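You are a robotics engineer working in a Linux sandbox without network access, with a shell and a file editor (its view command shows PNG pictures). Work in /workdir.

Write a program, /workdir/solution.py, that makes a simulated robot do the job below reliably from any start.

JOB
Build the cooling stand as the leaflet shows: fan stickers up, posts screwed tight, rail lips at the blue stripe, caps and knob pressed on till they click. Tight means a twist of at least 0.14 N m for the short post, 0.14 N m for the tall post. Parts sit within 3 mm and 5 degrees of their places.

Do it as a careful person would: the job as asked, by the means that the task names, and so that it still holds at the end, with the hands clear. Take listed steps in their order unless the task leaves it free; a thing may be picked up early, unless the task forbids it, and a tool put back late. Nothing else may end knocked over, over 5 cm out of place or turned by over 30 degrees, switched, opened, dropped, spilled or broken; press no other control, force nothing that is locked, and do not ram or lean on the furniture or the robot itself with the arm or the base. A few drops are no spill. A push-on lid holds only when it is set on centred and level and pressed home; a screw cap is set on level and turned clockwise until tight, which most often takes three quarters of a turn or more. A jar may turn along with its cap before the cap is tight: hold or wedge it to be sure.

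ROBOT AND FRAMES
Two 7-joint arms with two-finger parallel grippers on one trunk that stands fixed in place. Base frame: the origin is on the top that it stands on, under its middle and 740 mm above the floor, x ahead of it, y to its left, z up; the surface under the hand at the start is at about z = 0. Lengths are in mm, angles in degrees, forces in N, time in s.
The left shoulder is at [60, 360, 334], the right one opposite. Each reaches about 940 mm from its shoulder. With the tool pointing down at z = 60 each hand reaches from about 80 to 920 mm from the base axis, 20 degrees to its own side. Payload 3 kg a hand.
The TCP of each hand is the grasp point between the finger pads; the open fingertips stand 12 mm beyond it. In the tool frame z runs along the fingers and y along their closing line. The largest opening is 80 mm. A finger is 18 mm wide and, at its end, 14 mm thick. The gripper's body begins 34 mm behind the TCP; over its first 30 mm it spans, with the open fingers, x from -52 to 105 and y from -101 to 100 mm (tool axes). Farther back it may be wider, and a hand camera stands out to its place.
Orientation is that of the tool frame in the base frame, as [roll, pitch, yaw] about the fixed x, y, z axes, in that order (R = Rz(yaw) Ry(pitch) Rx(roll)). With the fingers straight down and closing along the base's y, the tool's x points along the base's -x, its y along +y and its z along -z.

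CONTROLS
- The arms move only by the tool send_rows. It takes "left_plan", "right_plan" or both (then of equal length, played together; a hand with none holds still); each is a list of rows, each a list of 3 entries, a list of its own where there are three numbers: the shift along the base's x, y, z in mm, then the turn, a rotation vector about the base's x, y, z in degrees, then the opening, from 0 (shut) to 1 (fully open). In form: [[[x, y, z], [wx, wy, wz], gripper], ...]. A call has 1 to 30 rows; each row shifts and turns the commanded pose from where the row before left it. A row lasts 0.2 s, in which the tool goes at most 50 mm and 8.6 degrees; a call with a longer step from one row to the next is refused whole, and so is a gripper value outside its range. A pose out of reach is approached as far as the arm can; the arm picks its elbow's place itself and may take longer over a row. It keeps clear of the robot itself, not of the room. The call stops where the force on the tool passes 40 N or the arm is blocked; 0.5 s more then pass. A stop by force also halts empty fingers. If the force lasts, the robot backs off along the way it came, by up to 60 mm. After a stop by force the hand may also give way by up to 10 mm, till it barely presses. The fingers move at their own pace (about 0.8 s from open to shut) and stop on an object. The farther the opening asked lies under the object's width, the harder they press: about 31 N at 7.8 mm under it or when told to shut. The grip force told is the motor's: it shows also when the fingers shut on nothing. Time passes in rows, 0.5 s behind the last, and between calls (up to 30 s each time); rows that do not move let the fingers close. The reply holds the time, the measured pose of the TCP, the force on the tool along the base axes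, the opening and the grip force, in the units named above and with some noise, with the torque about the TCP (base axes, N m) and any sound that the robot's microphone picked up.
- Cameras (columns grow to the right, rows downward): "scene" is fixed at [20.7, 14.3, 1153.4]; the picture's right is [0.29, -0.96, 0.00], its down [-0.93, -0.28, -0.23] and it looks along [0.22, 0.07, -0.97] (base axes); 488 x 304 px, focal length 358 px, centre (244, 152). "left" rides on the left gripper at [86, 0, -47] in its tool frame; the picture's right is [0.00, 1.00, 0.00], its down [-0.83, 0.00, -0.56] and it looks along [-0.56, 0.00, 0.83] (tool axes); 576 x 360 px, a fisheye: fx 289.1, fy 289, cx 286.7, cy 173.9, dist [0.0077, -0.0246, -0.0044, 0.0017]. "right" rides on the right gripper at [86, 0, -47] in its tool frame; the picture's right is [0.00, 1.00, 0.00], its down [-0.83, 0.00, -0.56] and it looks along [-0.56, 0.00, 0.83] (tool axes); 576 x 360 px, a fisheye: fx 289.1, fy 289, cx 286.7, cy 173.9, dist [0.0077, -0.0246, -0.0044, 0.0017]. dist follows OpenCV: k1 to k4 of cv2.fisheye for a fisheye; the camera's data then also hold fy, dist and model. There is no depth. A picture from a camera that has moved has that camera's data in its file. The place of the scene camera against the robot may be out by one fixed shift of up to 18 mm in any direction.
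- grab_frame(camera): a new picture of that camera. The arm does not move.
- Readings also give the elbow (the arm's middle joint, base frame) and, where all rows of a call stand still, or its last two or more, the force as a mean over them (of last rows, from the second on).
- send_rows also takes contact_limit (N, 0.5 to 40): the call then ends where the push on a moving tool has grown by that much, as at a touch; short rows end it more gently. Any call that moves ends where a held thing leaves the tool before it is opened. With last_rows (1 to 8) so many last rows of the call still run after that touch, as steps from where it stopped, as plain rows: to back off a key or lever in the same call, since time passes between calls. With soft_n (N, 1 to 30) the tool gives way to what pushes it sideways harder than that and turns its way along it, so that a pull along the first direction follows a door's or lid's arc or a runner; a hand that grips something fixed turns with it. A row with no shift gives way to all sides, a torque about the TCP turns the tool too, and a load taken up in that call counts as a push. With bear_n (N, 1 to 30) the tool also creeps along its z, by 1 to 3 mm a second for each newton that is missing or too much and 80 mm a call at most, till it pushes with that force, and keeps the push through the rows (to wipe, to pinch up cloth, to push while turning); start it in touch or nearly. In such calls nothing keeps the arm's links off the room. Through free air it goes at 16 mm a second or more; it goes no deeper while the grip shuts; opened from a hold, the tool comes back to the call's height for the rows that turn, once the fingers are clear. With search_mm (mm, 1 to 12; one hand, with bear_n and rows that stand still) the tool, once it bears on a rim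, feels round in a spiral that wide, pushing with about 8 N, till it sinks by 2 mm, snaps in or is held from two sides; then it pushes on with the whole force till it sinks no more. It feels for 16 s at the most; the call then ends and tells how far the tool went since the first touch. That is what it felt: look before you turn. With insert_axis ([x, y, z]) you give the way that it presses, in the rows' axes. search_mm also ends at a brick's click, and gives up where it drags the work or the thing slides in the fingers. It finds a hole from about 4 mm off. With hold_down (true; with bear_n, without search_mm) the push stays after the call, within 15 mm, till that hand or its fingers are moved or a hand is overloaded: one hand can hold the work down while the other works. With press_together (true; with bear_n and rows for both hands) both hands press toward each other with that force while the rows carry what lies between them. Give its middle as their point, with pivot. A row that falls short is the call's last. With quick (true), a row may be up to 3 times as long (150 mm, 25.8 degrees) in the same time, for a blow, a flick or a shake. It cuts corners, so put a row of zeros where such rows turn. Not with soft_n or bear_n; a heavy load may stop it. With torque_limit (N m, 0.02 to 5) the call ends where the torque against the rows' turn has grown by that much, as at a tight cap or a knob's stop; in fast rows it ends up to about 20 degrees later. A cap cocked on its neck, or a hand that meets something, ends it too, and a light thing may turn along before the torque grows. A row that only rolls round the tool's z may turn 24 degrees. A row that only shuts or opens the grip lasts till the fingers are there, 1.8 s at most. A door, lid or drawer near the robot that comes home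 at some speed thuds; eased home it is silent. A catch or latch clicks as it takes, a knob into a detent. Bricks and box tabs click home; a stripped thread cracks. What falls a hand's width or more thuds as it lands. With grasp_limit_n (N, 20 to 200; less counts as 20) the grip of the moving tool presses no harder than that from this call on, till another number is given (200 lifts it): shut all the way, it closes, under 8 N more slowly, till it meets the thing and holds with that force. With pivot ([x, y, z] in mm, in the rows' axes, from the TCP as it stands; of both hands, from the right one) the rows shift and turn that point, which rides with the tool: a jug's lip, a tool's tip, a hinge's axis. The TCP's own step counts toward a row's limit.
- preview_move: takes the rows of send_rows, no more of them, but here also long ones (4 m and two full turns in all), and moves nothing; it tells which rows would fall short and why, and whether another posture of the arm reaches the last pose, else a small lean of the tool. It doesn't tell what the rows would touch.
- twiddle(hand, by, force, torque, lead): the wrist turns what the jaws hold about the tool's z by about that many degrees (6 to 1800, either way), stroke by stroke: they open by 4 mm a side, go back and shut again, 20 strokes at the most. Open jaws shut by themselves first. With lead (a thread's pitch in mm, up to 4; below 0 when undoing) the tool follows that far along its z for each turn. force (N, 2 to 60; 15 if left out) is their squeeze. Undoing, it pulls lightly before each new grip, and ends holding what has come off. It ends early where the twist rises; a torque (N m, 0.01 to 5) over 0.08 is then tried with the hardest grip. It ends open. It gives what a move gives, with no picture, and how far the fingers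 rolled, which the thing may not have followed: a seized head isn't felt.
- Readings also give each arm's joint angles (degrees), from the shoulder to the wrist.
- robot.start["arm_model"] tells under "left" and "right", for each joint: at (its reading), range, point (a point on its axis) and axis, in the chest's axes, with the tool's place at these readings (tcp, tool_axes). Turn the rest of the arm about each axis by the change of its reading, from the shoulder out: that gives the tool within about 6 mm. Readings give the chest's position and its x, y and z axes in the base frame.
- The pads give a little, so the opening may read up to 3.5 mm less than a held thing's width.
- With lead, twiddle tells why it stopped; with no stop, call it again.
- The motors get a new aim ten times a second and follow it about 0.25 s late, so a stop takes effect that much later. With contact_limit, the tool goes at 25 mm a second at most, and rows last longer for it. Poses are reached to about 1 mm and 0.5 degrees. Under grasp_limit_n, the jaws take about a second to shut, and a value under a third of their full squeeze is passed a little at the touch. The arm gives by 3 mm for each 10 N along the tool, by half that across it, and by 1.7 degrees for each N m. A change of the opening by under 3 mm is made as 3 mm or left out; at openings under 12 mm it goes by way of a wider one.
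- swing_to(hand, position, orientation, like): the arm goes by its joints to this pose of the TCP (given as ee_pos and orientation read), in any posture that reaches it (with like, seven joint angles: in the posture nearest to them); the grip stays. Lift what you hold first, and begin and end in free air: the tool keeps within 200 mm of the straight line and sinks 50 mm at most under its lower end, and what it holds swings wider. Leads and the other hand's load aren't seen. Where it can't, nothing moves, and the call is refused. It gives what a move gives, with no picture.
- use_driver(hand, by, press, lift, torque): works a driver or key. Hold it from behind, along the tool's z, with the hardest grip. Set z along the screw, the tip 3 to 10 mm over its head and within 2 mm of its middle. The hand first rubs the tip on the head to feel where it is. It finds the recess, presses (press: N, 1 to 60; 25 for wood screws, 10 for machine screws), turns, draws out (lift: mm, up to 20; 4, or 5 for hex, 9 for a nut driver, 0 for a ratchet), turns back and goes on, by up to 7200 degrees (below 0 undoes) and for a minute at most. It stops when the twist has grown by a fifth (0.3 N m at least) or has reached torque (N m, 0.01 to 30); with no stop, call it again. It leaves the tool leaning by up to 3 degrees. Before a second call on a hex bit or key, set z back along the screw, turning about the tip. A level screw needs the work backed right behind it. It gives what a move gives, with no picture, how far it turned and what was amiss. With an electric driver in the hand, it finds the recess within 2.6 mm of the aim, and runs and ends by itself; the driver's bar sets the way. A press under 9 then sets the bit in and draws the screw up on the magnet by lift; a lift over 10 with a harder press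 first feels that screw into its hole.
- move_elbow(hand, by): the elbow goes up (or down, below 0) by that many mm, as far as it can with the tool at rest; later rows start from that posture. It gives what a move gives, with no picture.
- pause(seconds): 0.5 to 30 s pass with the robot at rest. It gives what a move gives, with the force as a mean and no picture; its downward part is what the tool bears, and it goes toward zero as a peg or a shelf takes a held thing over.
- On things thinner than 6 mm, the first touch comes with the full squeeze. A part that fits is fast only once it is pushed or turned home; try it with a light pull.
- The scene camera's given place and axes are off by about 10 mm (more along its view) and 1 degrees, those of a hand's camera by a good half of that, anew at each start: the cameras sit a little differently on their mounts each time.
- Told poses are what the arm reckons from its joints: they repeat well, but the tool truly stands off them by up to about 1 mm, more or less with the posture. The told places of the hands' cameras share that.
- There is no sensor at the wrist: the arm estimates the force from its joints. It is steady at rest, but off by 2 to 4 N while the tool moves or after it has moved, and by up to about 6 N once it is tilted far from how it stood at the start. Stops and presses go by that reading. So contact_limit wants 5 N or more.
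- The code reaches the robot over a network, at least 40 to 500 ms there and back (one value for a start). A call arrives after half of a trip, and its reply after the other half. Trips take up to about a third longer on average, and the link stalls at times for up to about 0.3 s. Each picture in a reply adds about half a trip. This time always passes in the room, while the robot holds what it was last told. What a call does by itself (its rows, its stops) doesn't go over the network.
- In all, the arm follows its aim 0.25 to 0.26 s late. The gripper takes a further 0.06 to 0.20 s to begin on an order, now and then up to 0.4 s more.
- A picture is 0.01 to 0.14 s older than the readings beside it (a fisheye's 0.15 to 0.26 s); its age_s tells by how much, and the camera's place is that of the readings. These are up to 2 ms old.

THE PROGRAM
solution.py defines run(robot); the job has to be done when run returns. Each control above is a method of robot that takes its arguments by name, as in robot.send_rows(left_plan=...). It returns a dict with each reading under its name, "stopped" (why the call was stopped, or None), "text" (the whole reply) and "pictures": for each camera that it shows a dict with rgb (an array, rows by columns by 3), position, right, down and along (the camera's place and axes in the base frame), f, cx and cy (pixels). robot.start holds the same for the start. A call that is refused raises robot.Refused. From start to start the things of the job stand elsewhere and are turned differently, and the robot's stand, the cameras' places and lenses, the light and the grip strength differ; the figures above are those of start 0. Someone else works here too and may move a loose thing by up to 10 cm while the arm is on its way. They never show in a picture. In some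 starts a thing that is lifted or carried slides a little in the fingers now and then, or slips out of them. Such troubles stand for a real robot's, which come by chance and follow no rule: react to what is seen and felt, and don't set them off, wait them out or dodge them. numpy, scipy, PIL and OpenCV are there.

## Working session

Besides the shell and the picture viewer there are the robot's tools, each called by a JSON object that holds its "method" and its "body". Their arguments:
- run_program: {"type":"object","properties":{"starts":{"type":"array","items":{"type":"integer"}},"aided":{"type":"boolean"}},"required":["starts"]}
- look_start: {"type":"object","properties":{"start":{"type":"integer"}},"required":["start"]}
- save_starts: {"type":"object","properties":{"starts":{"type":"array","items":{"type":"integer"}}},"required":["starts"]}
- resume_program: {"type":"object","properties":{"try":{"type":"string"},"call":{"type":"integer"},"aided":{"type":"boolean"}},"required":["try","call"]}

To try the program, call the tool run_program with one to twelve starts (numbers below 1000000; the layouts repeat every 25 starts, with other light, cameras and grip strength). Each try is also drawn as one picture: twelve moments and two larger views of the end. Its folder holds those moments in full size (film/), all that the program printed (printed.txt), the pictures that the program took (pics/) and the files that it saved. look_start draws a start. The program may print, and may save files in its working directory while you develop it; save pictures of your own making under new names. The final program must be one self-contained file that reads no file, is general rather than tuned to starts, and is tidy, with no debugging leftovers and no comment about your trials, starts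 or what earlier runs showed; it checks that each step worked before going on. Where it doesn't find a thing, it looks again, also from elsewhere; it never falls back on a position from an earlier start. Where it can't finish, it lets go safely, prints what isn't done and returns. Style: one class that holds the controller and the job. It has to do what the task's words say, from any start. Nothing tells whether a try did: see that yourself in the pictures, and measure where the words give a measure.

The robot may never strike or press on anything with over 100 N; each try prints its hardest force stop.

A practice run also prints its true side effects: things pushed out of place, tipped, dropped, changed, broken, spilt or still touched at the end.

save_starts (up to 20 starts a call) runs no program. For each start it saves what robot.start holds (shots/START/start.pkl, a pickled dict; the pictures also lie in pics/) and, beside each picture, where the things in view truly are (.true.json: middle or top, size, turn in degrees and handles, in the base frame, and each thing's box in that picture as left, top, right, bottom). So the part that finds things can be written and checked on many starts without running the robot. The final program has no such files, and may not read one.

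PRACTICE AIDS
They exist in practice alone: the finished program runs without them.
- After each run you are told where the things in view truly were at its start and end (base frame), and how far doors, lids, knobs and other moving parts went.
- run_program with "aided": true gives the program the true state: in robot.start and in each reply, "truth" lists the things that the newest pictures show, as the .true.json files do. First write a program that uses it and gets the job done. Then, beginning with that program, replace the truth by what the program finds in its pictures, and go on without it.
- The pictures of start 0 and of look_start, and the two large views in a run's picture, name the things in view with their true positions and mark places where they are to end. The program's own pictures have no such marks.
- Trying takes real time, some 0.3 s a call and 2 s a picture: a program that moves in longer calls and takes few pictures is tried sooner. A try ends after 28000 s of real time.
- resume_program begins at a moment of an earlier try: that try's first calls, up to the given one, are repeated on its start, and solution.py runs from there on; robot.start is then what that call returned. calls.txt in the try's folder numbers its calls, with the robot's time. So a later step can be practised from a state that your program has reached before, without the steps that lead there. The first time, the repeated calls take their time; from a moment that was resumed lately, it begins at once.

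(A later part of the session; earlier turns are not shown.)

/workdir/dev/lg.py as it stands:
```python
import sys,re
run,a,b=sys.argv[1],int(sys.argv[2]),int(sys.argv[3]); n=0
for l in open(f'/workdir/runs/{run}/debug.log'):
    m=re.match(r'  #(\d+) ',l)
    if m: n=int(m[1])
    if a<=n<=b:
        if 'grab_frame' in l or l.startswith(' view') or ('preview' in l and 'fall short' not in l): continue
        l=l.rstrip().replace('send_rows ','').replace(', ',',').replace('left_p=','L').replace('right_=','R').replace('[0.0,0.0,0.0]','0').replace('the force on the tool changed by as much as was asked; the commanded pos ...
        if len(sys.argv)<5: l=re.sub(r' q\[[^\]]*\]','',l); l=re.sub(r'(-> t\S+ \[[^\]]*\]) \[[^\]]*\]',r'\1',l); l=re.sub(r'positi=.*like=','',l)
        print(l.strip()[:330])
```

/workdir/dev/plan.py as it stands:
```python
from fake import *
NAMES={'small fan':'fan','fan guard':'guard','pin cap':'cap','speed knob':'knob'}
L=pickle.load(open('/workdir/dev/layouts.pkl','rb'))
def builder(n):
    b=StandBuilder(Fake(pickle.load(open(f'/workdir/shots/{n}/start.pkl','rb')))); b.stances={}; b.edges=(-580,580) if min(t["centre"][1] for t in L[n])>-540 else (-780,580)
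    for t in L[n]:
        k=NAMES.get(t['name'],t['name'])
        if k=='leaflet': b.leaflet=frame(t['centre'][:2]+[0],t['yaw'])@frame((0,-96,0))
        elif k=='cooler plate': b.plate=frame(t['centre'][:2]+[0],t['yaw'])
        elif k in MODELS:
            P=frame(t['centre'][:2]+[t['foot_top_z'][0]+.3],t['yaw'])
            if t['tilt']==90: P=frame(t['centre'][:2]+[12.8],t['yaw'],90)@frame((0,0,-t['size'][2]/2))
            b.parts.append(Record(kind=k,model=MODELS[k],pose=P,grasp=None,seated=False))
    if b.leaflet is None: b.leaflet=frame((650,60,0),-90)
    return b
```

{"method": "run_program", "body": {"starts": [2,5,7,10,12,18]}}

```text
start 2: the program ran to its end; ended at 2032 s after 1257 calls; force stops 0; side effects: none; picture: runs/020_start2/film.png
truly, at the start (base frame, mm): cooler plate middle [300.0, 250.0, 27.0], turned -90.0 degrees; small fan middle [224.0, 466.0, 8.0], turned -33.0 degrees; fan guard middle [360.0, 470.0, 16.0], turned -90.0 degrees; small fan middle [136.0, 542.0, 8.0], turned -133.0 degrees; fan guard middle [357.0, 553.0, 16.0], turned -92.0 degrees; small fan middle [46.0, 560.0, 8.0], turned 131.0 degrees; fan guard middle [352.0, 620.0, 16.0], turned -90.0 degrees; lipped rail middle [416.0, 561.0, 14.0], turned 90.0 degrees; plain rail middle [520.0, -38.0, 7.0], turned 176.0 degrees; pin cap middle [418.0, 79.0, 7.0], turned 170.0 degrees; pin cap middle [387.0, -136.0, 7.0], turned 160.0 degrees; pin cap middle [347.0, -69.0, 7.0], turned 70.0 degrees; short post middle [381.0, 20.0, 13.0], turned -47.0 degrees; short post middle [283.0, -61.0, 13.0], turned 160.0 degrees; tall post middle [512.0, -157.0, 13.0], turned -177.0 degrees; tall post middle [414.0, -260.0, 13.0], turned -105.0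 degrees
truly, at the end (base frame, mm): cooler plate middle [302.0, 245.0, 27.0], turned -90.0 degrees; small fan middle [301.0, 320.0, 32.0], turned -90.0 degrees; fan guard middle [302.0, 320.0, 43.0], turned -90.0 degrees; small fan middle [302.0, 245.0, 32.0], turned -179.0 degrees; fan guard middle [302.0, 245.0, 43.0], turned 0.0 degrees; small fan middle [303.0, 170.0, 32.0], turned 0.0 degrees; fan guard middle [303.0, 171.0, 43.0], turned -90.0 degrees; lipped rail middle [231.0, 245.0, 80.0], turned -90.0 degrees; plain rail middle [375.0, 247.0, 97.0], turned -90.0 degrees; pin cap middle [282.0, 340.0, 54.0], turned -135.0 degrees; pin cap middle [322.0, 300.0, 54.0], turned -175.0 degrees; pin cap middle [282.0, 265.0, 54.0], turned -120.0 degrees; pin cap middle [283.0, 190.0, 54.0], turned -156.0 degrees; pin cap middle [323.0, 225.0, 54.0], turned 99.0 degrees; pin cap middle [323.0, 150.0, 54.0], turned -91.0 degrees; short post middle [230.0, 373.0, 50.0], turned -159.0 degrees
The stand is built.

start 5: the program ran to its end; ended at 2205 s after 1263 calls; force stops 0; side effects: none; picture: runs/020_start5/film.png
truly, at the start (base frame, mm): cooler plate middle [289.0, 66.0, 27.0], turned -172.0 degrees; small fan middle [223.0, 234.0, 8.0], turned -168.0 degrees; fan guard middle [356.0, 254.0, 16.0], turned -95.0 degrees; small fan middle [218.0, 383.0, 8.0], turned -32.0 degrees; fan guard middle [363.0, 374.0, 16.0], turned -91.0 degrees; fan guard middle [360.0, 439.0, 16.0], turned -90.0 degrees; lipped rail middle [432.0, 354.0, 14.0], turned -94.0 degrees; plain rail middle [475.0, -344.0, 7.0], turned -89.0 degrees; pin cap middle [307.0, -253.0, 7.0], turned -150.0 degrees; short post middle [420.0, -133.0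, 13.0], turned 138.0 degrees; short post middle [378.0, -203.0, 13.0], turned -87.0 degrees; tall post middle [307.0, -343.0, 38.0], turned -124.0 degrees; tall post middle [410.0, -314.0, 13.0], turned -75.0 degrees; speed knob middle [328.0, -155.0, 8.0], turned 126.0 degrees; leaflet middle [585.0, 81.0, 133.0], turned -87.0 degrees
truly, at the end (base frame, mm): cooler plate middle [294.0, 66.0, 27.0], turned -172.0 degrees; small fan middle [368.0, 76.0, 32.0], turned -172.0 degrees; fan guard middle [368.0, 76.0, 43.0], turned -82.0 degrees; small fan middle [294.0, 65.0, 32.0], turned 98.0 degrees; fan guard middle [295.0, 66.0, 43.0], turned -82.0 degrees; small fan middle [220.0, 56.0, 32.0], turned -172.0 degrees; fan guard middle [220.0, 56.0, 43.0], turned -172.0 degrees; lipped rail middle [286.0, 136.0, 80.0], turned -172.0 degrees; plain rail middle [304.0, -6.0, 97.0], turned 8.0 degrees; pin cap middle [386.0, 98.0, 54.0], turned -157.0 degrees; pin cap middle [351.0, 53.0, 54.0], turned -54.0 degrees; pin cap middle [311.0, 88.0, 54.0], turned -137.0 degrees; pin cap middle [277.0, 43.0, 54.0], turned -142.0 degrees; pin cap middle [203.0, 33.0, 54.0], turned -99.0 degrees; pin cap middle [237.0, 78.0, 54.0], turned -52.0 degrees; short post middle [412.0, 154.0, 50.0], turned -155.0 degrees
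The stand is built.

start 7: the program ran to its end; ended at 1186 s after 739 calls; force stops 0; side effects: none; picture: runs/020_start7/film.png
truly, at the start (base frame, mm): cooler plate middle [300.0, 150.0, 27.0], turned -90.0 degrees; small fan middle [181.0, 388.0, 8.0], turned -161.0 degrees; fan guard middle [354.0, 357.0, 16.0], turned -90.0 degrees; small fan middle [217.0, 510.0, 8.0], turned 13.0 degrees; fan guard middle [359.0, 450.0, 16.0], turned -86.0 degrees; small fan middle [125.0, 527.0, 8.0], turned -8.0 degrees; fan guard middle [357.0, 535.0, 16.0], turned -92.0 degrees; lipped rail middle [462.0, 464.0, 14.0], turned -86.0 degrees; plain rail middle [447.0, -186.0, 7.0], turned -94.0 degrees; pin cap middle [347.0, -47.0, 7.0], turned -63.0 degrees; short post middle [364.0, -102.0, 13.0], turned 141.0 degrees; short post middle [382.0, -197.0, 13.0], turned -56.0 degrees; tall post middle [301.0, -227.0, 13.0], turned -174.0 degrees; tall post middle [303.0, -392.0, 13.0], turned -105.0 degrees; speed knob middle [291.0, -35.0, 8.0], turned -94.0 degrees; leaflet middle [622.0, 177.0, 133.0], turned -92.0 degrees
truly, at the end (base frame, mm): cooler plate middle [299.0, 150.0, 27.0], turned -90.0 degrees; small fan middle [300.0, 76.0, 32.0], turned -90.0 degrees; fan guard middle [299.0, 225.0, 43.0], turned -90.0 degrees; small fan middle [299.0, 224.0, 32.0], turned -90.0 degrees; fan guard middle [300.0, 149.0, 43.0], turned -180.0 degrees; small fan middle [299.0, 149.0, 32.0], turned 90.0 degrees; fan guard middle [300.0, 75.0, 43.0], turned -180.0 degrees; lipped rail middle [462.0, 464.0, 14.0], turned -86.0 degrees; plain rail middle [447.0, -186.0, 7.0], turned -94.0 degrees; pin cap middle [279.0, 95.0, 54.0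], turned -2.0 degrees; pin cap middle [279.0, 245.0, 54.0], turned -51.0 degrees; pin cap middle [319.0, 205.0, 54.0], turned -173.0 degrees; pin cap middle [319.0, 130.0, 54.0], turned -163.0 degrees; pin cap middle [279.0, 170.0, 54.0], turned -146.0 degrees; pin cap middle [163.0, -343.0, 7.0], turned -125.0 degrees; short post middle [364.0, -102.0, 13.0], turned 141.0 degrees
Not done: cap, knob, short post, short post, tall post, tall post, lipped rail, plain rail

start 10: the program ran to its end; ended at 2678 s after 1692 calls; force stops 1, the hardest at 40 N; side effects: none; picture: runs/020_start10/film.png
truly, at the start (base frame, mm): cooler plate middle [258.0, 48.0, 27.0], turned -3.0 degrees; small fan middle [192.0, 219.0, 8.0], turned 66.0 degrees; fan guard middle [358.0, 258.0, 16.0], turned -97.0 degrees; small fan middle [191.0, 346.0, 8.0], turned 172.0 degrees; fan guard middle [360.0, 338.0, 16.0], turned -92.0 degrees; small fan middle [268.0, 486.0, 8.0], turned 143.0 degrees; fan guard middle [355.0, 426.0, 16.0], turned -91.0 degrees; lipped rail middle [448.0, 355.0, 14.0], turned -82.0 degrees; plain rail middle [400.0, -266.0, 7.0], turned -89.0 degrees; pin cap middle [311.0, -179.0, 7.0], turned -41.0 degrees; pin cap middle [323.0, -141.0, 7.0], turned 90.0 degrees; pin cap middle [302.0, -351.0, 7.0], turned -132.0 degrees; short post middle [272.0, -124.0, 26.0], turned -113.0 degrees; short post middle [308.0, -306.0, 26.0], turned -104.0 degrees; tall post middle [232.0, -368.0, 13.0], turned 176.0 degrees; tall post middle [393.0, -479.0, 13.0], turned 176.0 degrees
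truly, at the end (base frame, mm): cooler plate middle [259.0, 48.0, 27.0], turned -5.0 degrees; small fan middle [184.0, 53.0, 32.0], turned 85.0 degrees; fan guard middle [184.0, 53.0, 43.0], turned -95.0 degrees; small fan middle [333.0, 41.0, 32.0], turned 175.0 degrees; fan guard middle [258.0, 48.0, 43.0], turned -95.0 degrees; small fan middle [258.0, 48.0, 32.0], turned 176.0 degrees; fan guard middle [333.0, 41.0, 43.0], turned -95.0 degrees; lipped rail middle [252.0, -24.0, 80.0], turned -4.0 degrees; plain rail middle [399.0, -275.0, 7.0], turned -91.0 degrees; pin cap middle [206.0, 72.0, 54.0], turned 138.0 degrees; pin cap middle [162.0, 36.0, 54.0], turned 164.0 degrees; pin cap middle [280.0, 66.0, 54.0], turned -29.0 degrees; pin cap middle [237.0, 29.0, 54.0], turned 86.0 degrees; pin cap middle [355.0, 60.0, 54.0], turned 133.0 degrees; pin cap middle [312.0, 23.0, 54.0], turned -108.0 degrees; short post middle [125.0, -14.0, 50.0], turned -178.0 degrees
Not done: plain rail

start 12: the program ran to its end; ended at 2532 s after 1561 calls; force stops 0; side effects: none; picture: runs/020_start12/film.png
truly, at the start (base frame, mm): cooler plate middle [209.0, 157.0, 27.0], turned -179.0 degrees; small fan middle [215.0, 335.0, 8.0], turned -73.0 degrees; fan guard middle [359.0, 362.0, 16.0], turned -88.0 degrees; small fan middle [115.0, 508.0, 8.0], turned -24.0 degrees; fan guard middle [365.0, 440.0, 16.0], turned -87.0 degrees; small fan middle [292.0, 638.0, 8.0], turned -153.0 degrees; fan guard middle [362.0, 539.0, 16.0], turned -92.0 degrees; lipped rail middle [537.0, 548.0, 14.0], turned -97.0 degrees; plain rail middle [515.0, -155.0, 7.0], turned 3.0 degrees; pin cap middle [237.0, 35.0, 7.0], turned 153.0 degrees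; pin cap middle [222.0, -56.0, 7.0], turned -16.0 degrees; pin cap middle [205.0, -112.0, 7.0], turned -92.0 degrees; pin cap middle [312.0, -177.0, 7.0], turned 20.0 degrees; pin cap middle [324.0, -262.0, 7.0], turned -149.0 degrees; short post middle [281.0, -49.0, 13.0], turned 81.0 degrees; short post middle [378.0, -84.0, 13.0], turned 86.0 degrees
truly, at the end (base frame, mm): cooler plate middle [209.0, 150.0, 27.0], turned -179.0 degrees; small fan middle [209.0, 150.0, 32.0], turned -178.0 degrees; fan guard middle [284.0, 152.0, 43.0], turned -89.0 degrees; small fan middle [134.0, 148.0, 32.0], turned -89.0 degrees; fan guard middle [209.0, 150.0, 43.0], turned -88.0 degrees; small fan middle [284.0, 152.0, 32.0], turned -89.0 degrees; fan guard middle [134.0, 147.0, 43.0], turned -89.0 degrees; lipped rail middle [207.0, 221.0, 80.0], turned -179.0 degrees; plain rail middle [210.0, 77.0, 97.0], turned 1.0 degrees; pin cap middle [304.0, 172.0, 54.0], turned 155.0 degrees; pin cap middle [115.0, 128.0, 54.0], turned -7.0 degrees; pin cap middle [265.0, 131.0, 54.0], turned -15.0 degrees; pin cap middle [229.0, 170.0, 54.0], turned 149.0 degrees; pin cap middle [190.0, 129.0, 54.0], turned -69.0 degrees; pin cap middle [154.0, 168.0, 54.0], turned 137.0 degrees; short post middle [335.0, 225.0, 50.0], turned 34.0 degrees
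The stand is built.

start 18: the program ran to its end; ended at 1879 s after 1179 calls; force stops 0; side effects: none; picture: runs/020_start18/film.png
truly, at the start (base frame, mm): cooler plate middle [300.0, 0.0, 27.0], turned -90.0 degrees; small fan middle [274.0, 221.0, 8.0], turned -132.0 degrees; fan guard middle [360.0, 220.0, 16.0], turned -90.0 degrees; small fan middle [273.0, 311.0, 8.0], turned 29.0 degrees; fan guard middle [360.0, 305.0, 16.0], turned -90.0 degrees; small fan middle [280.0, 420.0, 8.0], turned 155.0 degrees; fan guard middle [360.0, 390.0, 16.0], turned -90.0 degrees; lipped rail middle [462.0, 282.0, 14.0], turned -92.0 degrees; plain rail middle [456.0, -322.0, 7.0], turned -89.0 degrees; pin cap middle [369.0, -182.0, 7.0], turned 179.0 degrees; pin cap middle [216.0, -320.0, 7.0], turned -116.0 degrees; pin cap middle [362.0, -336.0, 7.0], turned -71.0 degrees; pin cap middle [364.0, -393.0, 7.0], turned 176.0 degrees; pin cap middle [400.0, -396.0, 7.0], turned 36.0 degrees; short post middle [299.0, -209.0, 13.0], turned -111.0 degrees; short post middle [360.0, -249.0, 13.0], turned -120.0 degrees
truly, at the end (base frame, mm): cooler plate middle [297.0, -1.0, 27.0], turned -91.0 degrees; small fan middle [299.0, 74.0, 32.0], turned 179.0 degrees; fan guard middle [299.0, 74.0, 43.0], turned -91.0 degrees; small fan middle [295.0, -76.0, 32.0], turned -1.0 degrees; fan guard middle [297.0, -1.0, 43.0], turned -91.0 degrees; small fan middle [297.0, -1.0, 32.0], turned -91.0 degrees; fan guard middle [295.0, -76.0, 43.0], turned 179.0 degrees; lipped rail middle [225.0, 1.0, 80.0], turned -91.0 degrees; plain rail middle [369.0, -2.0, 97.0], turned -91.0 degrees; pin cap middle [279.0, 94.0, 54.0], turned -136.0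 degrees; pin cap middle [318.0, 53.0, 54.0], turned -168.0 degrees; pin cap middle [277.0, 19.0, 54.0], turned -73.0 degrees; pin cap middle [316.0, -22.0, 54.0], turned -57.0 degrees; pin cap middle [276.0, -56.0, 54.0], turned -81.0 degrees; pin cap middle [315.0, -97.0, 54.0], turned 81.0 degrees; short post middle [222.0, -127.0, 50.0], turned 109.0 degrees
The stand is built.
```

```bash
cd /workdir; for s in 2 5 7 10 12 18; do echo "== $s"; grep -E "^(TROUBLE|SEEK|SURVEY|END|ONWARD)" runs/020_start$s/debug.log | cut -c1-210 | awk '{k=$0; gsub(/[0-9#-]+/,"",k); if(k!=p||NR<3)print; p=k}' | head -42; done
```

```text
== 2
SURVEY #58 plate [299.6 250. ] -90.0 19 parts, leaflet True
TROUBLE #215 v32 the guard slipped out of the left hand
SEEK 1 #237 v33-37 3s guard [386. 360. 119.] [('guard', [434, 351, 4], 'up')]
TROUBLE #399 v55 the right arm was stopped on its way
SEEK 2 #487 v64-68 3s short post [320.  30.  13.] [('short post', [322, 32, 13], [-1.0, 0.0, 0.0])]
SEEK 3 #528 v71-75 3s short post [324.  32.  21.] [('short post', [324, 33, 21], 'up')]
SEEK 4 #717 v83-87 3s short post [255. -33.  21.] [('short post', [256, -33, 21], 'up')]
SEEK 5 #860 v95-99 3s tall post [ 520. -155.   33.] [('tall post', [521, -156, 33], 'up')]
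SEEK 7 #1226 v122-126 4s plain rail [410. -30.   7.] [('plain rail', [410, -30, 7], 'up')]
END 2031.9 2217s real 121s cpu 1257 calls left: []
== 5
SURVEY #63 plate [289.1  66.2] -172.2 19 parts, leaflet True
SEEK 1 #125 v23-27 2s fan [290. -90.   8.] [('fan', [290, -88, 8], 'up')]
TROUBLE #431 v61 the left arm would not swing: it found no way there; nothing moved
ONWARD #431 cap at [ 252. -366.    7.] l cost 10 tilts (0, 0) seat [ 55. -20.  47.]
TROUBLE #437 v61 the left arm would not swing: it found no way there; nothing moved
ONWARD #437 cap at [ 252. -366.    7.] l cost 10 tilts (0, 0) seat [ 55. -20.  47.]
TROUBLE #442 v61 the left arm would not swing: it found no way there; nothing moved
ONWARD #442 cap at [ 252. -366.    7.] l cost 3 tilts (0, 0) table [ 230. -120.    0.]
SEEK 3 #468 v63-67 1s cap [ 230. -120.    7.] []
TROUBLE #485 v69 something is in the way of setting the cap down
ONWARD #486 cap at [  99. -234.    7.] l cost 1 tilts (-30, -30) table [320. -90.   0.]
SEEK 4 #511 v71-75 1s cap [320. -90.   7.] [('cap', [231, -120, 7], 'up')]
SURVEY #564 plate [288.9  66.2] -172.1 [('cap', [318, -90, 7], 'up')]
SEEK 6 #659 v95-99 2s short post [416. -90.  21.] [('short post', [416, -90, 21], 'up')]
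SEEK 7 #805 v107-111 2s short post [ 350. -150.   13.] [('short post', [351, -151, 13], [-1.0, 0.0, 0.0])]
SEEK 8 #841 v114-118 2s short post [ 345. -151.   21.] [('short post', [346, -150, 21], 'up')]
TROUBLE #958 v123 the left arm would not swing: it found no way there; nothing moved
SEEK 9 #1104 v131-135 2s tall post [ 315. -177.   33.] [('tall post', [314, -176, 33], 'up')]
END 2204.7 2061s real 127s cpu 1263 calls left: []
== 7
SURVEY #63 plate [299.7 149.7] -90.0 19 parts, leaflet True
SEEK 1 #164 v26-29 2s fan [214. 501.   8.] [('fan', [213, 500, 8], 'up')]
TROUBLE #201 v32 the right arm would not swing: it found no way there; nothing moved
TROUBLE #294 v42 the cap is no longer where it was
SEEK 2 #310 v43-47 1s cap [347. -47.   7.] [('cap', [270, -78, 7], 'up')]
TROUBLE #497 v69 the cap cannot be taken
SEEK 4 #507 v70-71 1s cap [ 163. -344.    7.] [('cap', [163, -343, 7], 'up')]
TROUBLE #507 v71 the cap cannot be taken
SEEK 5 #520 v72-73 1s cap [ 163. -343.    7.] [('cap', [163, -343, 7], 'up')]
TROUBLE #520 v73 the cap cannot be taken
SEEK 6 #532 v74-75 2s cap [ 163. -343.    7.] [('cap', [163, -343, 7], 'up')]
TROUBLE #532 v75 the cap cannot be taken
SEEK 7 #544 v76-77 1s cap [ 163. -343.    7.] [('cap', [163, -343, 7], 'up')]
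TROUBLE #544 v77 the cap cannot be taken
SEEK 8 #556 v78-79 2s cap [ 163. -343.    7.] [('cap', [163, -343, 7], 'up')]
TROUBLE #556 v79 the cap cannot be taken
SEEK 9 #568 v80-81 1s cap [ 163. -343.    7.] [('cap', [163, -343, 7], 'up')]
TROUBLE #568 v81 the cap cannot be taken
SEEK 10 #580 v82-83 1s cap [ 163. -343.    7.] [('cap', [163, -343, 7], 'up')]
TROUBLE #580 v83 the cap cannot be taken
SEEK 11 #592 v84-85 1s cap [ 163. -343.    7.] [('cap', [163, -343, 7], 'up')]
TROUBLE #592 v85 the cap cannot be taken
SEEK 12 #604 v86-87 1s cap [ 163. -343.    7.] [('cap', [163, -343, 7], 'up')]
TROUBLE #604 v87 the cap cannot be taken
SEEK 13 #616 v88-89 1s cap [ 163. -343.    7.] [('cap', [163, -343, 7], 'up')]
TROUBLE #616 v89 the cap cannot be taken
SEEK 14 #628 v90-91 2s cap [ 163. -343.    7.] [('cap', [163, -343, 7], 'up')]
TROUBLE #628 v91 the cap cannot be taken
SEEK 15 #640 v92-93 1s cap [ 163. -343.    7.] [('cap', [163, -343, 7], 'up')]
TROUBLE #640 v93 the cap cannot be taken
SEEK 16 #652 v94-95 1s cap [ 163. -343.    7.] [('cap', [163, -343, 7], 'up')]
TROUBLE #652 v95 the cap cannot be taken
SEEK 17 #664 v96-97 1s cap [ 163. -343.    7.] [('cap', [163, -343, 7], 'up')]
TROUBLE #664 v97 the cap cannot be taken
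SEEK 18 #676 v98-99 1s cap [ 163. -343.    7.] [('cap', [163, -343, 7], 'up')]
TROUBLE #676 v99 the cap cannot be taken
SEEK 19 #688 v100-101 1s cap [ 163. -343.    7.] [('cap', [163, -343, 7], 'up')]
TROUBLE #688 v101 the cap cannot be taken
SEEK 20 #700 v102-103 1s cap [ 163. -343.    7.] [('cap', [163, -343, 7], 'up')]
TROUBLE #700 v103 the cap cannot be taken
SEEK 21 #712 v104-105 1s cap [ 163. -343.    7.] [('cap', [163, -343, 7], 'up')]
TROUBLE #712 v105 the cap cannot be taken
== 10
SURVEY #62 plate [257.8  47.8] -3.3 19 parts, leaflet True
TROUBLE #128 v23 the right arm would not swing: it found no way there; nothing moved
SEEK 1 #166 v26-28 1s fan [580. 254.   8.] [('fan', [580, 252, 8], 'up')]
TROUBLE #317 v44 the left arm would not swing: it found no way there; nothing moved
ONWARD #317 cap at [ 155. -128.    7.] l cost 11 tilts (0, 0) seat [-55.  20.  47.]
TROUBLE #323 v44 the left arm would not swing: it found no way there; nothing moved
ONWARD #323 cap at [ 155. -128.    7.] l cost 11 tilts (0, 0) seat [-55.  20.  47.]
TROUBLE #327 v44 the left arm would not swing: it found no way there; nothing moved
ONWARD #327 cap at [ 155. -128.    7.] l cost 3 tilts (0, 0) table [200. -90.   0.]
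SEEK 2 #354 v46-50 1s cap [200. -90.   7.] [('cap', [201, -91, 7], 'up')]
TROUBLE #359 v51 the cap is no longer where it was
SEEK 3 #375 v52-56 1s cap [201. -91.   7.] [('cap', [149, -77, 7], 'up')]
SEEK 5 #870 v94-98 3s tall post [ 290. -150.   13.] [('tall post', [291, -152, 13], [-1.0, 0.0, 0.0])]
SEEK 6 #907 v101-105 3s tall post [ 288. -146.   33.] [('tall post', [287, -145, 33], 'up')]
TROUBLE #1246 v126 the plain rail could not be reached round
SEEK 8 #1264 v127-130 6s plain rail [ 401. -267.    7.] [('plain rail', [401, -267, 7], 'up')]
TROUBLE #1264 v130 the plain rail cannot be taken
SEEK 9 #1280 v131-134 5s plain rail [ 401. -267.    7.] [('plain rail', [401, -267, 7], 'up')]
TROUBLE #1289 v135 the plain rail could not be reached round
SEEK 10 #1307 v136-139 6s plain rail [ 400. -268.    7.] [('plain rail', [400, -267, 7], 'up')]
TROUBLE #1307 v139 the plain rail cannot be taken
SEEK 11 #1323 v140-143 6s plain rail [ 400. -267.    7.] [('plain rail', [400, -267, 7], 'up')]
TROUBLE #1332 v144 the plain rail could not be reached round
SEEK 12 #1350 v145-148 6s plain rail [ 400. -268.    7.] [('plain rail', [400, -268, 7], 'up')]
TROUBLE #1350 v148 the plain rail cannot be taken
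SEEK 13 #1366 v149-152 5s plain rail [ 400. -268.    7.] [('plain rail', [400, -268, 7], 'up')]
TROUBLE #1375 v153 the plain rail could not be reached round
SEEK 14 #1393 v154-157 5s plain rail [ 400. -269.    7.] [('plain rail', [400, -268, 7], 'up')]
TROUBLE #1393 v157 the plain rail cannot be taken
SEEK 15 #1409 v158-161 4s plain rail [ 400. -268.    7.] [('plain rail', [400, -268, 7], 'up')]
TROUBLE #1418 v162 the plain rail could not be reached round
SEEK 16 #1436 v163-166 5s plain rail [ 399. -269.    7.] [('plain rail', [400, -269, 7], 'up')]
TROUBLE #1436 v166 the plain rail cannot be taken
SEEK 17 #1452 v167-170 5s plain rail [ 400. -269.    7.] [('plain rail', [400, -269, 7], 'up')]
TROUBLE #1461 v171 the plain rail could not be reached round
SEEK 18 #1479 v172-175 5s plain rail [ 399. -270.    7.] [('plain rail', [400, -270, 7], 'up')]
TROUBLE #1488 v176 the plain rail could not be reached round
SEEK 19 #1506 v177-180 5s plain rail [ 399. -273.    7.] [('plain rail', [400, -272, 7], 'up')]
TROUBLE #1506 v180 the plain rail cannot be taken
SEEK 20 #1522 v181-184 5s plain rail [ 400. -272.    7.] [('plain rail', [400, -273, 7], 'up')]
TROUBLE #1532 v185 the plain rail could not be reached round
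SEEK 21 #1550 v186-189 5s plain rail [ 400. -274.    7.] [('plain rail', [400, -272, 7], 'up')]
== 12
SURVEY #59 plate [208.6 156.6] -178.7 19 parts, leaflet True
TROUBLE #106 v18 the right arm would not swing: it found no way there; nothing moved
SEEK 1 #151 v21-25 2s fan [440. 240.   8.] [('fan', [440, 239, 8], 'up')]
TROUBLE #264 v38 the right arm would not swing: it found no way there; nothing moved
SEEK 3 #539 v65-69 1s cap [167. -25.   7.] []
SURVEY #567 plate [207.9 155. ] -178.8 [('cap', [166, -24, 7], 'up')]
SEEK 5 #663 v86-90 3s short post [255. -63.  21.] [('short post', [255, -62, 21], 'up')]
SEEK 7 #1107 v110-114 4s tall post [284. -60.  33.] [('tall post', [284, -60, 33], 'up')]
TROUBLE #1246 v119 the left arm would not swing: it found no way there; nothing moved
SEEK 8 #1289 v122-126 3s tall post [170. -56.  13.] [('tall post', [168, -56, 13], [-1.0, 0.0, 0.0])]
SEEK 9 #1330 v129-133 2s tall post [166. -52.  33.] [('tall post', [167, -53, 33], 'up')]
TROUBLE #1344 v133 the right arm would not swing: it found no way there; nothing moved
END 2531.6 2404s real 131s cpu 1561 calls left: []
== 18
SURVEY #63 plate [299.8  -0.2] -90.0 19 parts, leaflet True
TROUBLE #92 v21 the fan is no longer where it was
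SEEK 1 #105 v22-25 2s fan [273. 311.   8.] [('fan', [193, 339, 8], 'up')]
TROUBLE #487 v67 the short post slipped out of the right hand
SEEK 3 #507 v68-72 3s short post [ 378. -326.   65.] [('short post', [400, -365, 13], [-1.0, 0.0, 0.0])]
SEEK 5 #582 v82-86 2s short post [ 360. -252.   21.] [('short post', [359, -252, 21], 'up')]
SEEK 6 #725 v94-98 3s short post [ 380. -360.   13.] [('short post', [385, -358, 13], [-1.0, 0.0, 0.0])]
SEEK 7 #764 v101-105 3s short post [ 380. -354.   21.] [('short post', [381, -355, 21], 'up')]
SEEK 8 #1018 v118-122 4s tall post [ 346. -242.   33.] [('tall post', [346, -243, 33], 'up')]
END 1878.5 1921s real 111s cpu 1179 calls left: []
```

```bash
cd /workdir && python3 dev/lg.py 020_start10 1232 1290 q | head -50; grep -n "stopped\|force" runs/020_start10/calls.txt | head
```

```text
#1232 L(1,0,0,0.43) -> t1926.8 [250.8,-24,119.6] [179.7,0.1,175.7] F[1.5,0.8,-3.5] T-0.1 w34.3 g0.2 q[63,5,0,151,-1,25,60]
fit find_seat plate v125 x[ 1.2  1.1 -0.7 -0.   0.  -0. ] d[0.9 0.1 0.2] share 0.83 n300 fill 1.00
fit check_seat lipped rail v125 x[ 0.4 -1.8 -0.  -0.1  0.   0.4] d[0.4 0.1 0.3] share 0.94 n187 fill 0.92
MOVE #1233 plain rail at [ 401. -267.    7.] r cost 5 tilts (55,55) table [ 350. -251.    0.]
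#1234 R(1,0,0,0.43) -> t1928.2 [328.9,-360.2,669.2] [179.9,24.8,-179.9] F[-2.3,-1.8,2.4] T05 w34.7 g0.0 q[0,-55,0,120,0,90,0]
#1235 swing_to hand=left positi=[479,172,416] orient=[-174,11,-174] like=[24,-25,0,136,0,57,30] -> t1930.9 [479.3,171,415.8] [-174.1,10.9,-174.1] F[2.9,0.5,-1.5] T0.0 w34.3 g0.1 q[24,-25,1,135,0,57,30]
#1236 swing_to hand=left positi=[320,430,669] orient=[-180,25,-165] like=[-15,-55,0,120,0,90,0] REFUSED it found no way there; nothing moved
#1237 swing_to hand=left positi=[449,328,559] orient=[-175,18,-169] like=[4,-40,0,128,0,74,15] -> t1932.3 [448,327.7,559.1] [-175.1,18.1,-168.9] F[1.9,-0.3,-2.8] T04 w34.3 g0.0 q[4,-40,0,128,0,74,15]
#1238 swing_to hand=left positi=[320,430,669] orient=[-180,25,-165] like=[-15,-55,0,120,0,90,0] -> t1933.6 [319,428.6,669.3] [180,25.3,-165] F[2.5,-0.1,-3.5] T0.19 w34.3 g0.2 q[-15,-55,0,120,0,90,0]
#1239 swing_to hand=right positi=[383,-304,243] orient=[165,-36,121] like=[-21,-26,14,160,48,67,26] -> t1935.6 [383,-304.4,243.2] [164.5,-36.2,120.5] F[0,1.2,-0.1] T-0.28 w34.7 g0.0 q[-20,-26,12,160,47,67,27]
#1240 swing_to hand=right positi=[401,-286,81] orient=[-180,-55,91] like=[-31,14,22,154,69,54,17] -> t1937.5 [401.6,-285.8,80.4] [-179.7,-55.1,90.8] F[-1.4,0.1,-0.8] T-0.32 w34.7 g0.1 q[-29,14,20,154,69,54,17]
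#1242 R(1,0,0,0.43) -> t1938.3 [401.4,-285.8,80.5] [-179.8,-55,90.8] F[-1.4,0.1,-0.8] T-0.29 w34.7 g0.0 q[-29,14,20,154,69,54,17]
fit pick_up plain rail v126 x[-0.1  0.1  0.   0.   0.  -0.1] d[0.1 0.4 0. ] share 0.94 n161 fill 0.61
#1244 R(2,[-0.4,0.1,0],[0,-0.1,-0.2],0.43) -> t1939.5 [401.4,-285.8,80.5] [-179.8,-55,90.8] F[-1.4,0.2,-0.8] T-0.29 w34.7 g0.1 q[-29,14,20,154,69,54,17]
#1245 R(16,[-0.4,0.1,-56.6],[0,-0.1,-0.2],0.43) contac=10 -> t1943.1 [401,-286.1,31.1] [179.6,-54.9,91] F[-0.8,1.9,-1] T-0.28 w34.7 g0.0 q[-28,25,19,150,72,49,11] stopped in row 15 (right hand): CONTACT
#1246 R(3,[0,0.4,-7.2],[0.1,0.2,0.1],0.43) contac=10 -> t1944.2 [400.9,-286.1,30.6] [179.7,-54.8,91] F[-1.7,1.6,1.2] T-0.48 w34.7 g0.1 q[-28,25,19,150,72,49,11] stopped in row 2 (right hand): CONTACT
TROUBLE #1246 v126 the plain rail could not be reached round
#1247 R(5,[-0.2,0,49.8],0,0.43) -> t1945.8 [400.2,-285.9,79.5] [179.6,-55.1,91] F[-2.3,0.9,-0.6] T-0.55 w34.7 g0.0 q[-29,14,20,154,70,54,17]
#1248 R(1,0,0,1.0) -> t1947.1 [400.3,-285.9,79.9] [179.6,-55.1,91] F[-2.2,0.2,-0.8] T-0.47 w80.0 g0.0 q[-29,14,20,154,70,54,17]
#1249 swing_to hand=right positi=[400,-286,260] orient=[180,-55,91] like=[-24,-21,11,158,59,76,42] -> t1949.1 [399.7,-285.7,259.3] [179.6,-54.9,90.8] F[-1.9,-0.2,-1.4] T-0.58 w80.0 g0.0 q[-23,-21,11,158,60,75,42]
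#1250 swing_to hand=right positi=[358,-242,142] orient=[-180,5,150] like=[-40,-52,82,166,71,50,8] -> t1951.8 [358.4,-242.3,141.3] [180,5,150.1] F[-1.2,-1.3,1.1] T-0.27 w80.0 g0.1 q[-39,-48,80,166,68,47,9]
#1251 R(1,0,0,1.0) -> t1952.6 [358.5,-242.1,141.5] [180,5,150] F[-1.2,-1.3,1.1] T-0.27 w80.0 g0.1 q[-39,-48,80,166,68,47,9]
#1253 swing_to hand=right positi=[425,-295,181] orient=[180,0,-50] like=[10,-15,0,161,0,34,-120] -> t1956.6 [424.3,-295.4,180] [-179.9,0,-50] F[0.5,-0.7,2] T-0.24 w80.0 g0.0 q[10,-15,0,161,0,34,-120]
#1254 swing_to hand=right positi=[425,-295,146] orient=[-180,0,-50] like=[10,-8,0,162,0,27,-120] -> t1957.6 [424.3,-295.4,145.8] [-179.9,0,-50.1] F[-0.7,0.4,2.7] T07 w80.0 g0.0 q[10,-8,0,162,0,27,-120]
#1255 R(1,0,0,1.0) -> t1958.4 [424.1,-295.5,145.9] [-179.9,0,-50.1] F[-0.7,0.4,2.6] T07 w80.0 g0.1 q[10,-8,0,162,0,27,-120]
#1257 swing_to hand=right positi=[433,-285,146] orient=[-180,0,-30] like=[11,-7,0,160,0,27,-139] -> t1959.8 [432.6,-285.2,145.6] [-180,0,-29.9] F[0.3,-0.9,0.8] T-0.25 w80.0 g0.1 q[13,-7,-2,160,0,27,-138]
#1258 R(1,0,0,1.0) -> t1960.5 [432.6,-285.3,145.6] [-180,0,-30.1] F[0.3,-1,0.8] T-0.21 w80.0 g0.0 q[13,-7,-2,160,0,27,-138]
#1260 swing_to hand=right positi=[432,-286,180] orient=[-180,0,-30] like=[11,-13,0,159,0,34,-139] -> t1962.0 [432.5,-285.4,179.9] [-179.9,0,-30.1] F[-0.6,0.7,0.3] T-0.24 w80.0 g0.0 q[13,-13,-2,159,-1,34,-138]
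#1261 swing_to hand=right positi=[451,-264,274] orient=[180,0,-85] like=[15,-21,-1,150,0,51,-81] -> t1964.2 [450.8,-264.4,273.4] [180,0.2,-85.3] F[-0.2,-0.8,0.7] T-0.27 w80.0 g0.1 q[14,-21,0,150,0,51,-81]
#1262 swing_to hand=right positi=[388,-232,146] orient=[180,0,110] like=[21,-11,0,165,0,26,91] -> t1969.0 [387.9,-231.8,145.1] [179.9,0,110.1] F[0.4,-0.5,0.5] T-0.3 w80.0 g0.1 q[20,-11,2,165,1,26,91]
#1263 R(1,0,0,1.0) -> t1969.7 [388,-231.8,145.1] [179.9,0,110.2] F[0.3,-0.5,0.4] T-0.29 w80.0 g0.0 q[20,-11,2,165,1,26,91]
SEEK 8 #1264 v127-130 6s plain rail [ 401. -267.    7.] [('plain rail',[401,-267,7],'up')]
TROUBLE #1264 v130 the plain rail cannot be taken
#1265 R(1,0,0,1.0) -> t1976.0 [388,-231.8,145.1] [179.9,0,110.1] F[0.3,-0.5,0.4] T-0.28 w80.0 g0.0 q[20,-11,2,165,1,26,91]
#1266 swing_to hand=right positi=[358,-242,142] orient=[-180,5,150] like=[53,-19,-40,170,-38,26,80] -> t1978.0 [358.5,-242.2,141.8] [179.8,5.1,149.9] F[0.7,-0.9,1.3] T-0.11 w80.0 g0.0 q[53,-19,-39,170,-37,26,79]
#1267 R(1,0,0,1.0) -> t1978.8 [358.6,-242.2,141.8] [179.8,5,149.8] F[0.6,-0.8,1.2] T-0.12 w80.0 g0.0 q[52,-19,-39,170,-37,26,79]
#1269 swing_to hand=right positi=[425,-295,216] orient=[-180,0,-50] like=[10,-20,0,159,0,41,-120] -> t1984.5 [424.6,-294.8,215] [-180,-0.3,-49.9] F[-0.3,0.1,1.2] T-0.16 w80.0 g0.0 q[11,-20,-1,159,-1,41,-119]
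#1270 swing_to hand=right positi=[425,-295,146] orient=[-180,0,-50] like=[10,-8,0,162,0,27,-120] -> t1985.6 [424.8,-295.2,145.5] [-180,-0.3,-49.9] F[0,0.9,1.3] T09 w80.0 g0.0 q[11,-8,-1,162,-1,26,-119]
#1271 R(1,0,0,1.0) -> t1986.4 [424.7,-295.2,145.6] [-180,-0.3,-49.9] F[0,0.9,1.4] T09 w80.0 g0.1 q[11,-8,-1,162,-1,26,-119]
#1273 swing_to hand=right positi=[433,-285,146] orient=[-180,0,-30] like=[11,-7,0,160,0,27,-139] -> t1987.8 [432.8,-285.5,145.5] [179.7,0.2,-30] F[-1.5,-1,2.5] T-0.2 w80.0 g0.1 q[14,-7,-3,160,-1,27,-138]
#1274 R(1,0,0,1.0) -> t1988.5 [432.9,-285.5,145.6] [179.8,0.1,-30.1] F[-1.6,-1,2.5] T-0.16 w80.0 g0.1 q[14,-7,-3,160,-1,27,-138]
#1276 swing_to hand=right positi=[433,-285,181] orient=[180,0,-30] like=[11,-13,0,159,0,34,-139] -> t1990.0 [432.7,-285.7,180.7] [179.8,0.1,-30.2] F[-0.6,-0.3,1.1] T09 w80.0 g0.1 q[14,-13,-3,159,-1,34,-138]
#1277 swing_to hand=right positi=[451,-264,274] orient=[180,0,-85] like=[15,-21,-1,150,0,51,-81] -> t1992.2 [450.8,-263.9,274.5] [179.9,0,-85.2] F[-0.8,-1.2,1.6] T-0.38 w80.0 g0.0 q[15,-21,-1,150,0,51,-81]
#1278 swing_to hand=right positi=[388,-232,146] orient=[180,0,110] like=[21,-11,0,165,0,26,91] -> t1996.9 [388.3,-232.1,145.4] [-179.9,0.2,110] F[0.1,0.3,2.1] T04 w80.0 g0.1 q[19,-11,3,165,1,26,91]
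#1279 R(1,0,0,1.0) -> t1997.7 [388.3,-232.1,145.5] [-179.9,0.2,110.1] F[0.2,0.3,2.2] T06 w80.0 g0.0 q[19,-11,3,165,1,26,91]
SEEK 9 #1280 v131-134 5s plain rail [ 401. -267.    7.] [('plain rail',[401,-267,7],'up')]
MOVE #1280 plain rail at [ 401. -267.    7.] r cost 4 tilts (55,55) table [ 350. -251.    0.]
#1281 R(1,0,0,0.43) -> t2003.6 [388.3,-232.1,145.4] [-179.9,0.2,110.1] F[0.2,0.3,2.1] T08 w34.5 g0.0 q[19,-11,3,165,1,26,91]
#1282 swing_to hand=right positi=[401,-286,261] orient=[180,-55,91] like=[-26,-21,14,157,60,76,42] -> t2005.9 [401.6,-285.2,261] [179.7,-54.7,90.9] F[-0.9,0.4,1] T-0.35 w34.5 g0.0 q[-24,-21,12,157,60,76,42]
#1283 swing_to hand=right positi=[401,-286,81] orient=[-180,-55,91] like=[-34,14,25,154,68,53,18] -> t2007.7 [401,-286.2,81] [179.9,-55.1,90.7] F[-0.7,1.4,-0.7] T-0.17 w34.5 g0.0 q[-33,14,23,154,69,53,17]
```

```bash
cd /workdir && python3 dev/dump.py 2 full+ 020_start10:126,127,128,129 && cat dev/layouts.py | head -60
```

```text
import json,glob,pickle,collections
out={}
for n in range(25):
    T={}
    for f in glob.glob(f'/workdir/shots/{n}/**/*.true.json',recursive=True):
        d=json.load(open(f)); d=d if isinstance(d,list) else d.get('things',d)
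        for t in d: T[t['name'],tuple(t['centre'])]=t
    for f in glob.glob(f'/workdir/runs/008_start{n}/data.pkl'):
        for t in pickle.load(open(f,'rb'))[2]: T[t['name'],tuple(t['centre'])]=t
    out[n]=list(T.values()); c=collections.Counter(t['name'] for t in out[n]); print(n,len(out[n]),[ (t['centre'][:2],t['yaw']) for t in out[n] if t['name']=='cooler plate'], 'leaflet' in c)
pickle.dump(out,open('/workdir/dev/layouts.pkl','wb'))
```

View /workdir/m.png

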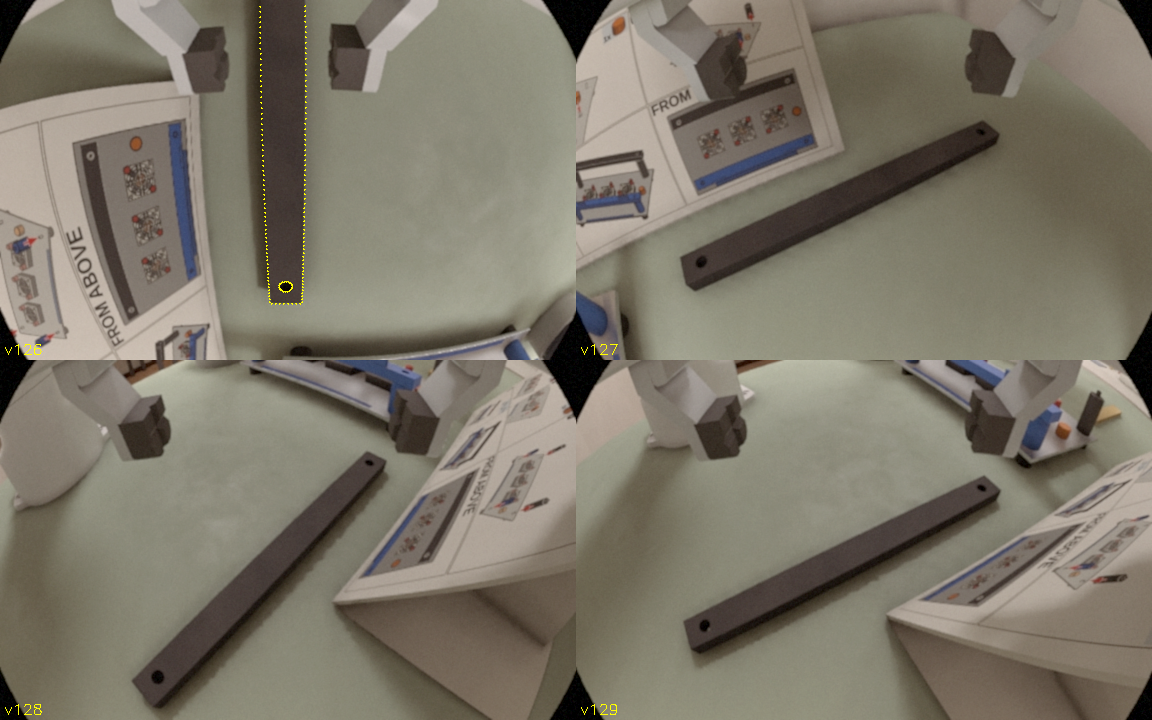

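```bash
cd /workdir && cat dev/exp_probe.py; cat dev/t16.py; cat dev/fake.py; grep -h "fall short" runs/020_*/debug.log | cut -c1-420 | sort | uniq | head -8; grep -c REFUSED runs/020_*/debug.log; grep -c swing_to runs/020_*/debug.log
```

```text
import re
def run(robot):
    s=X(robot); s.setup(22); s.wall=-600; s.parts=[]; out=[]
    for k in HANDS: P=s.pose(k); s.glide(k, nudged(P,(0,0,max(0,340-P[2,3]))))
    for h,tg,azs in (('right',(60,360),(-20,-50,-80)),('left',(60,360),(-70,-30,20,70))):
      for az in azs:
        u=np.array([np.cos(np.radians(az)),np.sin(np.radians(az)),0])
        for yaw in (0,90,180):
          for tilt in ((0,25) if h=='right' else (15,45)):
            t=tilt*(1 if yaw==0 else -1)
            if yaw==90 and tilt>20: continue
            T0=tool_frame(np.r_[tg,130]+260*u,az+yaw,t)
            try:
                if not s.visit(h,[T0]): continue
            except Trouble as e: print(e); continue
            for z in (16,60):
                T=tool_frame(np.r_[tg,z]+260*u,az+yaw,t); d,w=difference(s.aim[h],T)
                r=s.robot.preview_move(**{h+'_plan':[[d.tolist(),w.tolist(),.5]]+[[(-6*u).tolist(),[0,0,0],.5]]*29})
                m=re.search(r'\(row (\d+): ([^;]*); short by ([\d.]+)',r['text'])
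                if m: out.append((h,az,yaw,t,z,260-6*(int(m[1])-1),m[2],float(m[3]),s.joints(h)))
    print(r.keys()); pickle.dump(out,open('probe.pkl','wb'))
from plan import *
for n in map(int,sys.argv[1:]) if len(sys.argv)>1 else range(25):
    b=builder(n); out=[]; t0=time.time()
    for seat in b.seats:
        c=[p for p in b.parts if p.kind==seat.kind and not p.seated]
        if not c: 
            b.parts.append(Record(kind=seat.kind,model=MODELS[seat.kind],pose=b.plate@seat.pose,seated=True)); out.append('-'); continue
        p=c[0]; o=seat.kind[0]+':'
        try:
          for k in range(6):
            m=b.next_move(seat); p=m.part; T=p.pose@m.grip; t=tilt_of(T)
            o+=('' if p.kind==seat.kind else f'[{p.kind}]')+f'{m.hand[0]}{m.cost:.0f}'+(f'/{t:.0f}' if abs(t)>1 else '')
            # routes
            h=m.hand; tr=b.stance(h,p,p.pose,m.grip)[1]; b.grip(h,span(p.model,m.grip)+10); b.travel(h,tr,m.track)
            p.grasp=inv(m.grip); p.width=0; b.held[h]=p; q0=b.joints(OTHER[h]); zs=[]; sw=b.robot.swing_to
            def rec(hand,position,orientation,like):
                if hand==h: zs.append(arm_frames(h,np.linspace(b.joints(h),like,7))[-1][0][:,2].max())
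                return sw(hand,position,orientation,like)
            b.robot.swing_to=rec
            try:
                tool=b.plate@m.end@m.grip if m.rest is None else release_pose(m.rest,m.grip)@m.grip
                b.travel(h,b.reach(h,[backed(tool,seat.lift if m.rest is None else 60),tool])[1])
            finally: b.robot.swing_to=sw; b.held[h]=None
            o+=(f'^{max(zs):.0f}' if max(zs)>150 else '')+('P' if norm(q0-b.joints(OTHER[h]))>1 else '')
            if m.rest is None: break
            p.pose=settled(p.model,m.rest); o+='>'
        except Trouble as e: o+=f'!!{e} {p.pose[:2,3].round()}'; b.parts+=[q for q in c if not any(q is r for r in b.parts)]
        p.pose=b.plate@seat.pose; p.seated=True; out.append(o)
    print(n,f'{time.time()-t0:.0f}s',' '.join(out),flush=True)
import sys,time; sys.path.insert(0,'/workdir/dev')
import numpy as np, pickle
from sol import *
np.set_printoptions(suppress=True,precision=2,linewidth=170)
class Fake:
    class Refused(Exception): pass
    def __init__(s,start): s.start=start; s.st=dict(start,text='',stopped=None); s.n=0; s.lim=np.array(start['arm_model']['right']['range'])
    def setq(s,h,q):
        P=tool_pose(h,q); s.st=dict(s.st); s.st[h+'_joint angles']=list(q); s.st[h+'_ee_pos']=P[:3,3].tolist(); s.st[h+'_orientation']=Rotation.from_matrix(P[:3,:3]).as_euler('xyz',degrees=True).tolist()
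    def swing_to(s,hand,position,orientation,like): s.setq(hand,np.array(like)); s.n+=1; return s.st
    def send_rows(s,**k):
        for h in HANDS:
            if h+'_plan' in k:
                q=np.array(s.st[h+'_joint angles']); P=tool_pose(h,q)
                for d,w,g in k[h+'_plan']:
                    P=nudged(P,d,w)
                    if np.any(d) or np.any(w):
                        Q=postures(h,P,s.lim+[-3,3],1.); q=Q[norm(Q-q,axis=1).argmin()]
                s.setq(h,q); s.st[h+'_gripper_width']=g*80
        return s.st
    def grab_frame(s,camera): return {}
runs/020_start10/debug.log:30
runs/020_start12/debug.log:51
runs/020_start18/debug.log:18
runs/020_start2/debug.log:20
runs/020_start5/debug.log:33
runs/020_start7/debug.log:20
runs/020_start10/debug.log:407
runs/020_start12/debug.log:343
runs/020_start18/debug.log:232
runs/020_start2/debug.log:240
runs/020_start5/debug.log:259
runs/020_start7/debug.log:268
```

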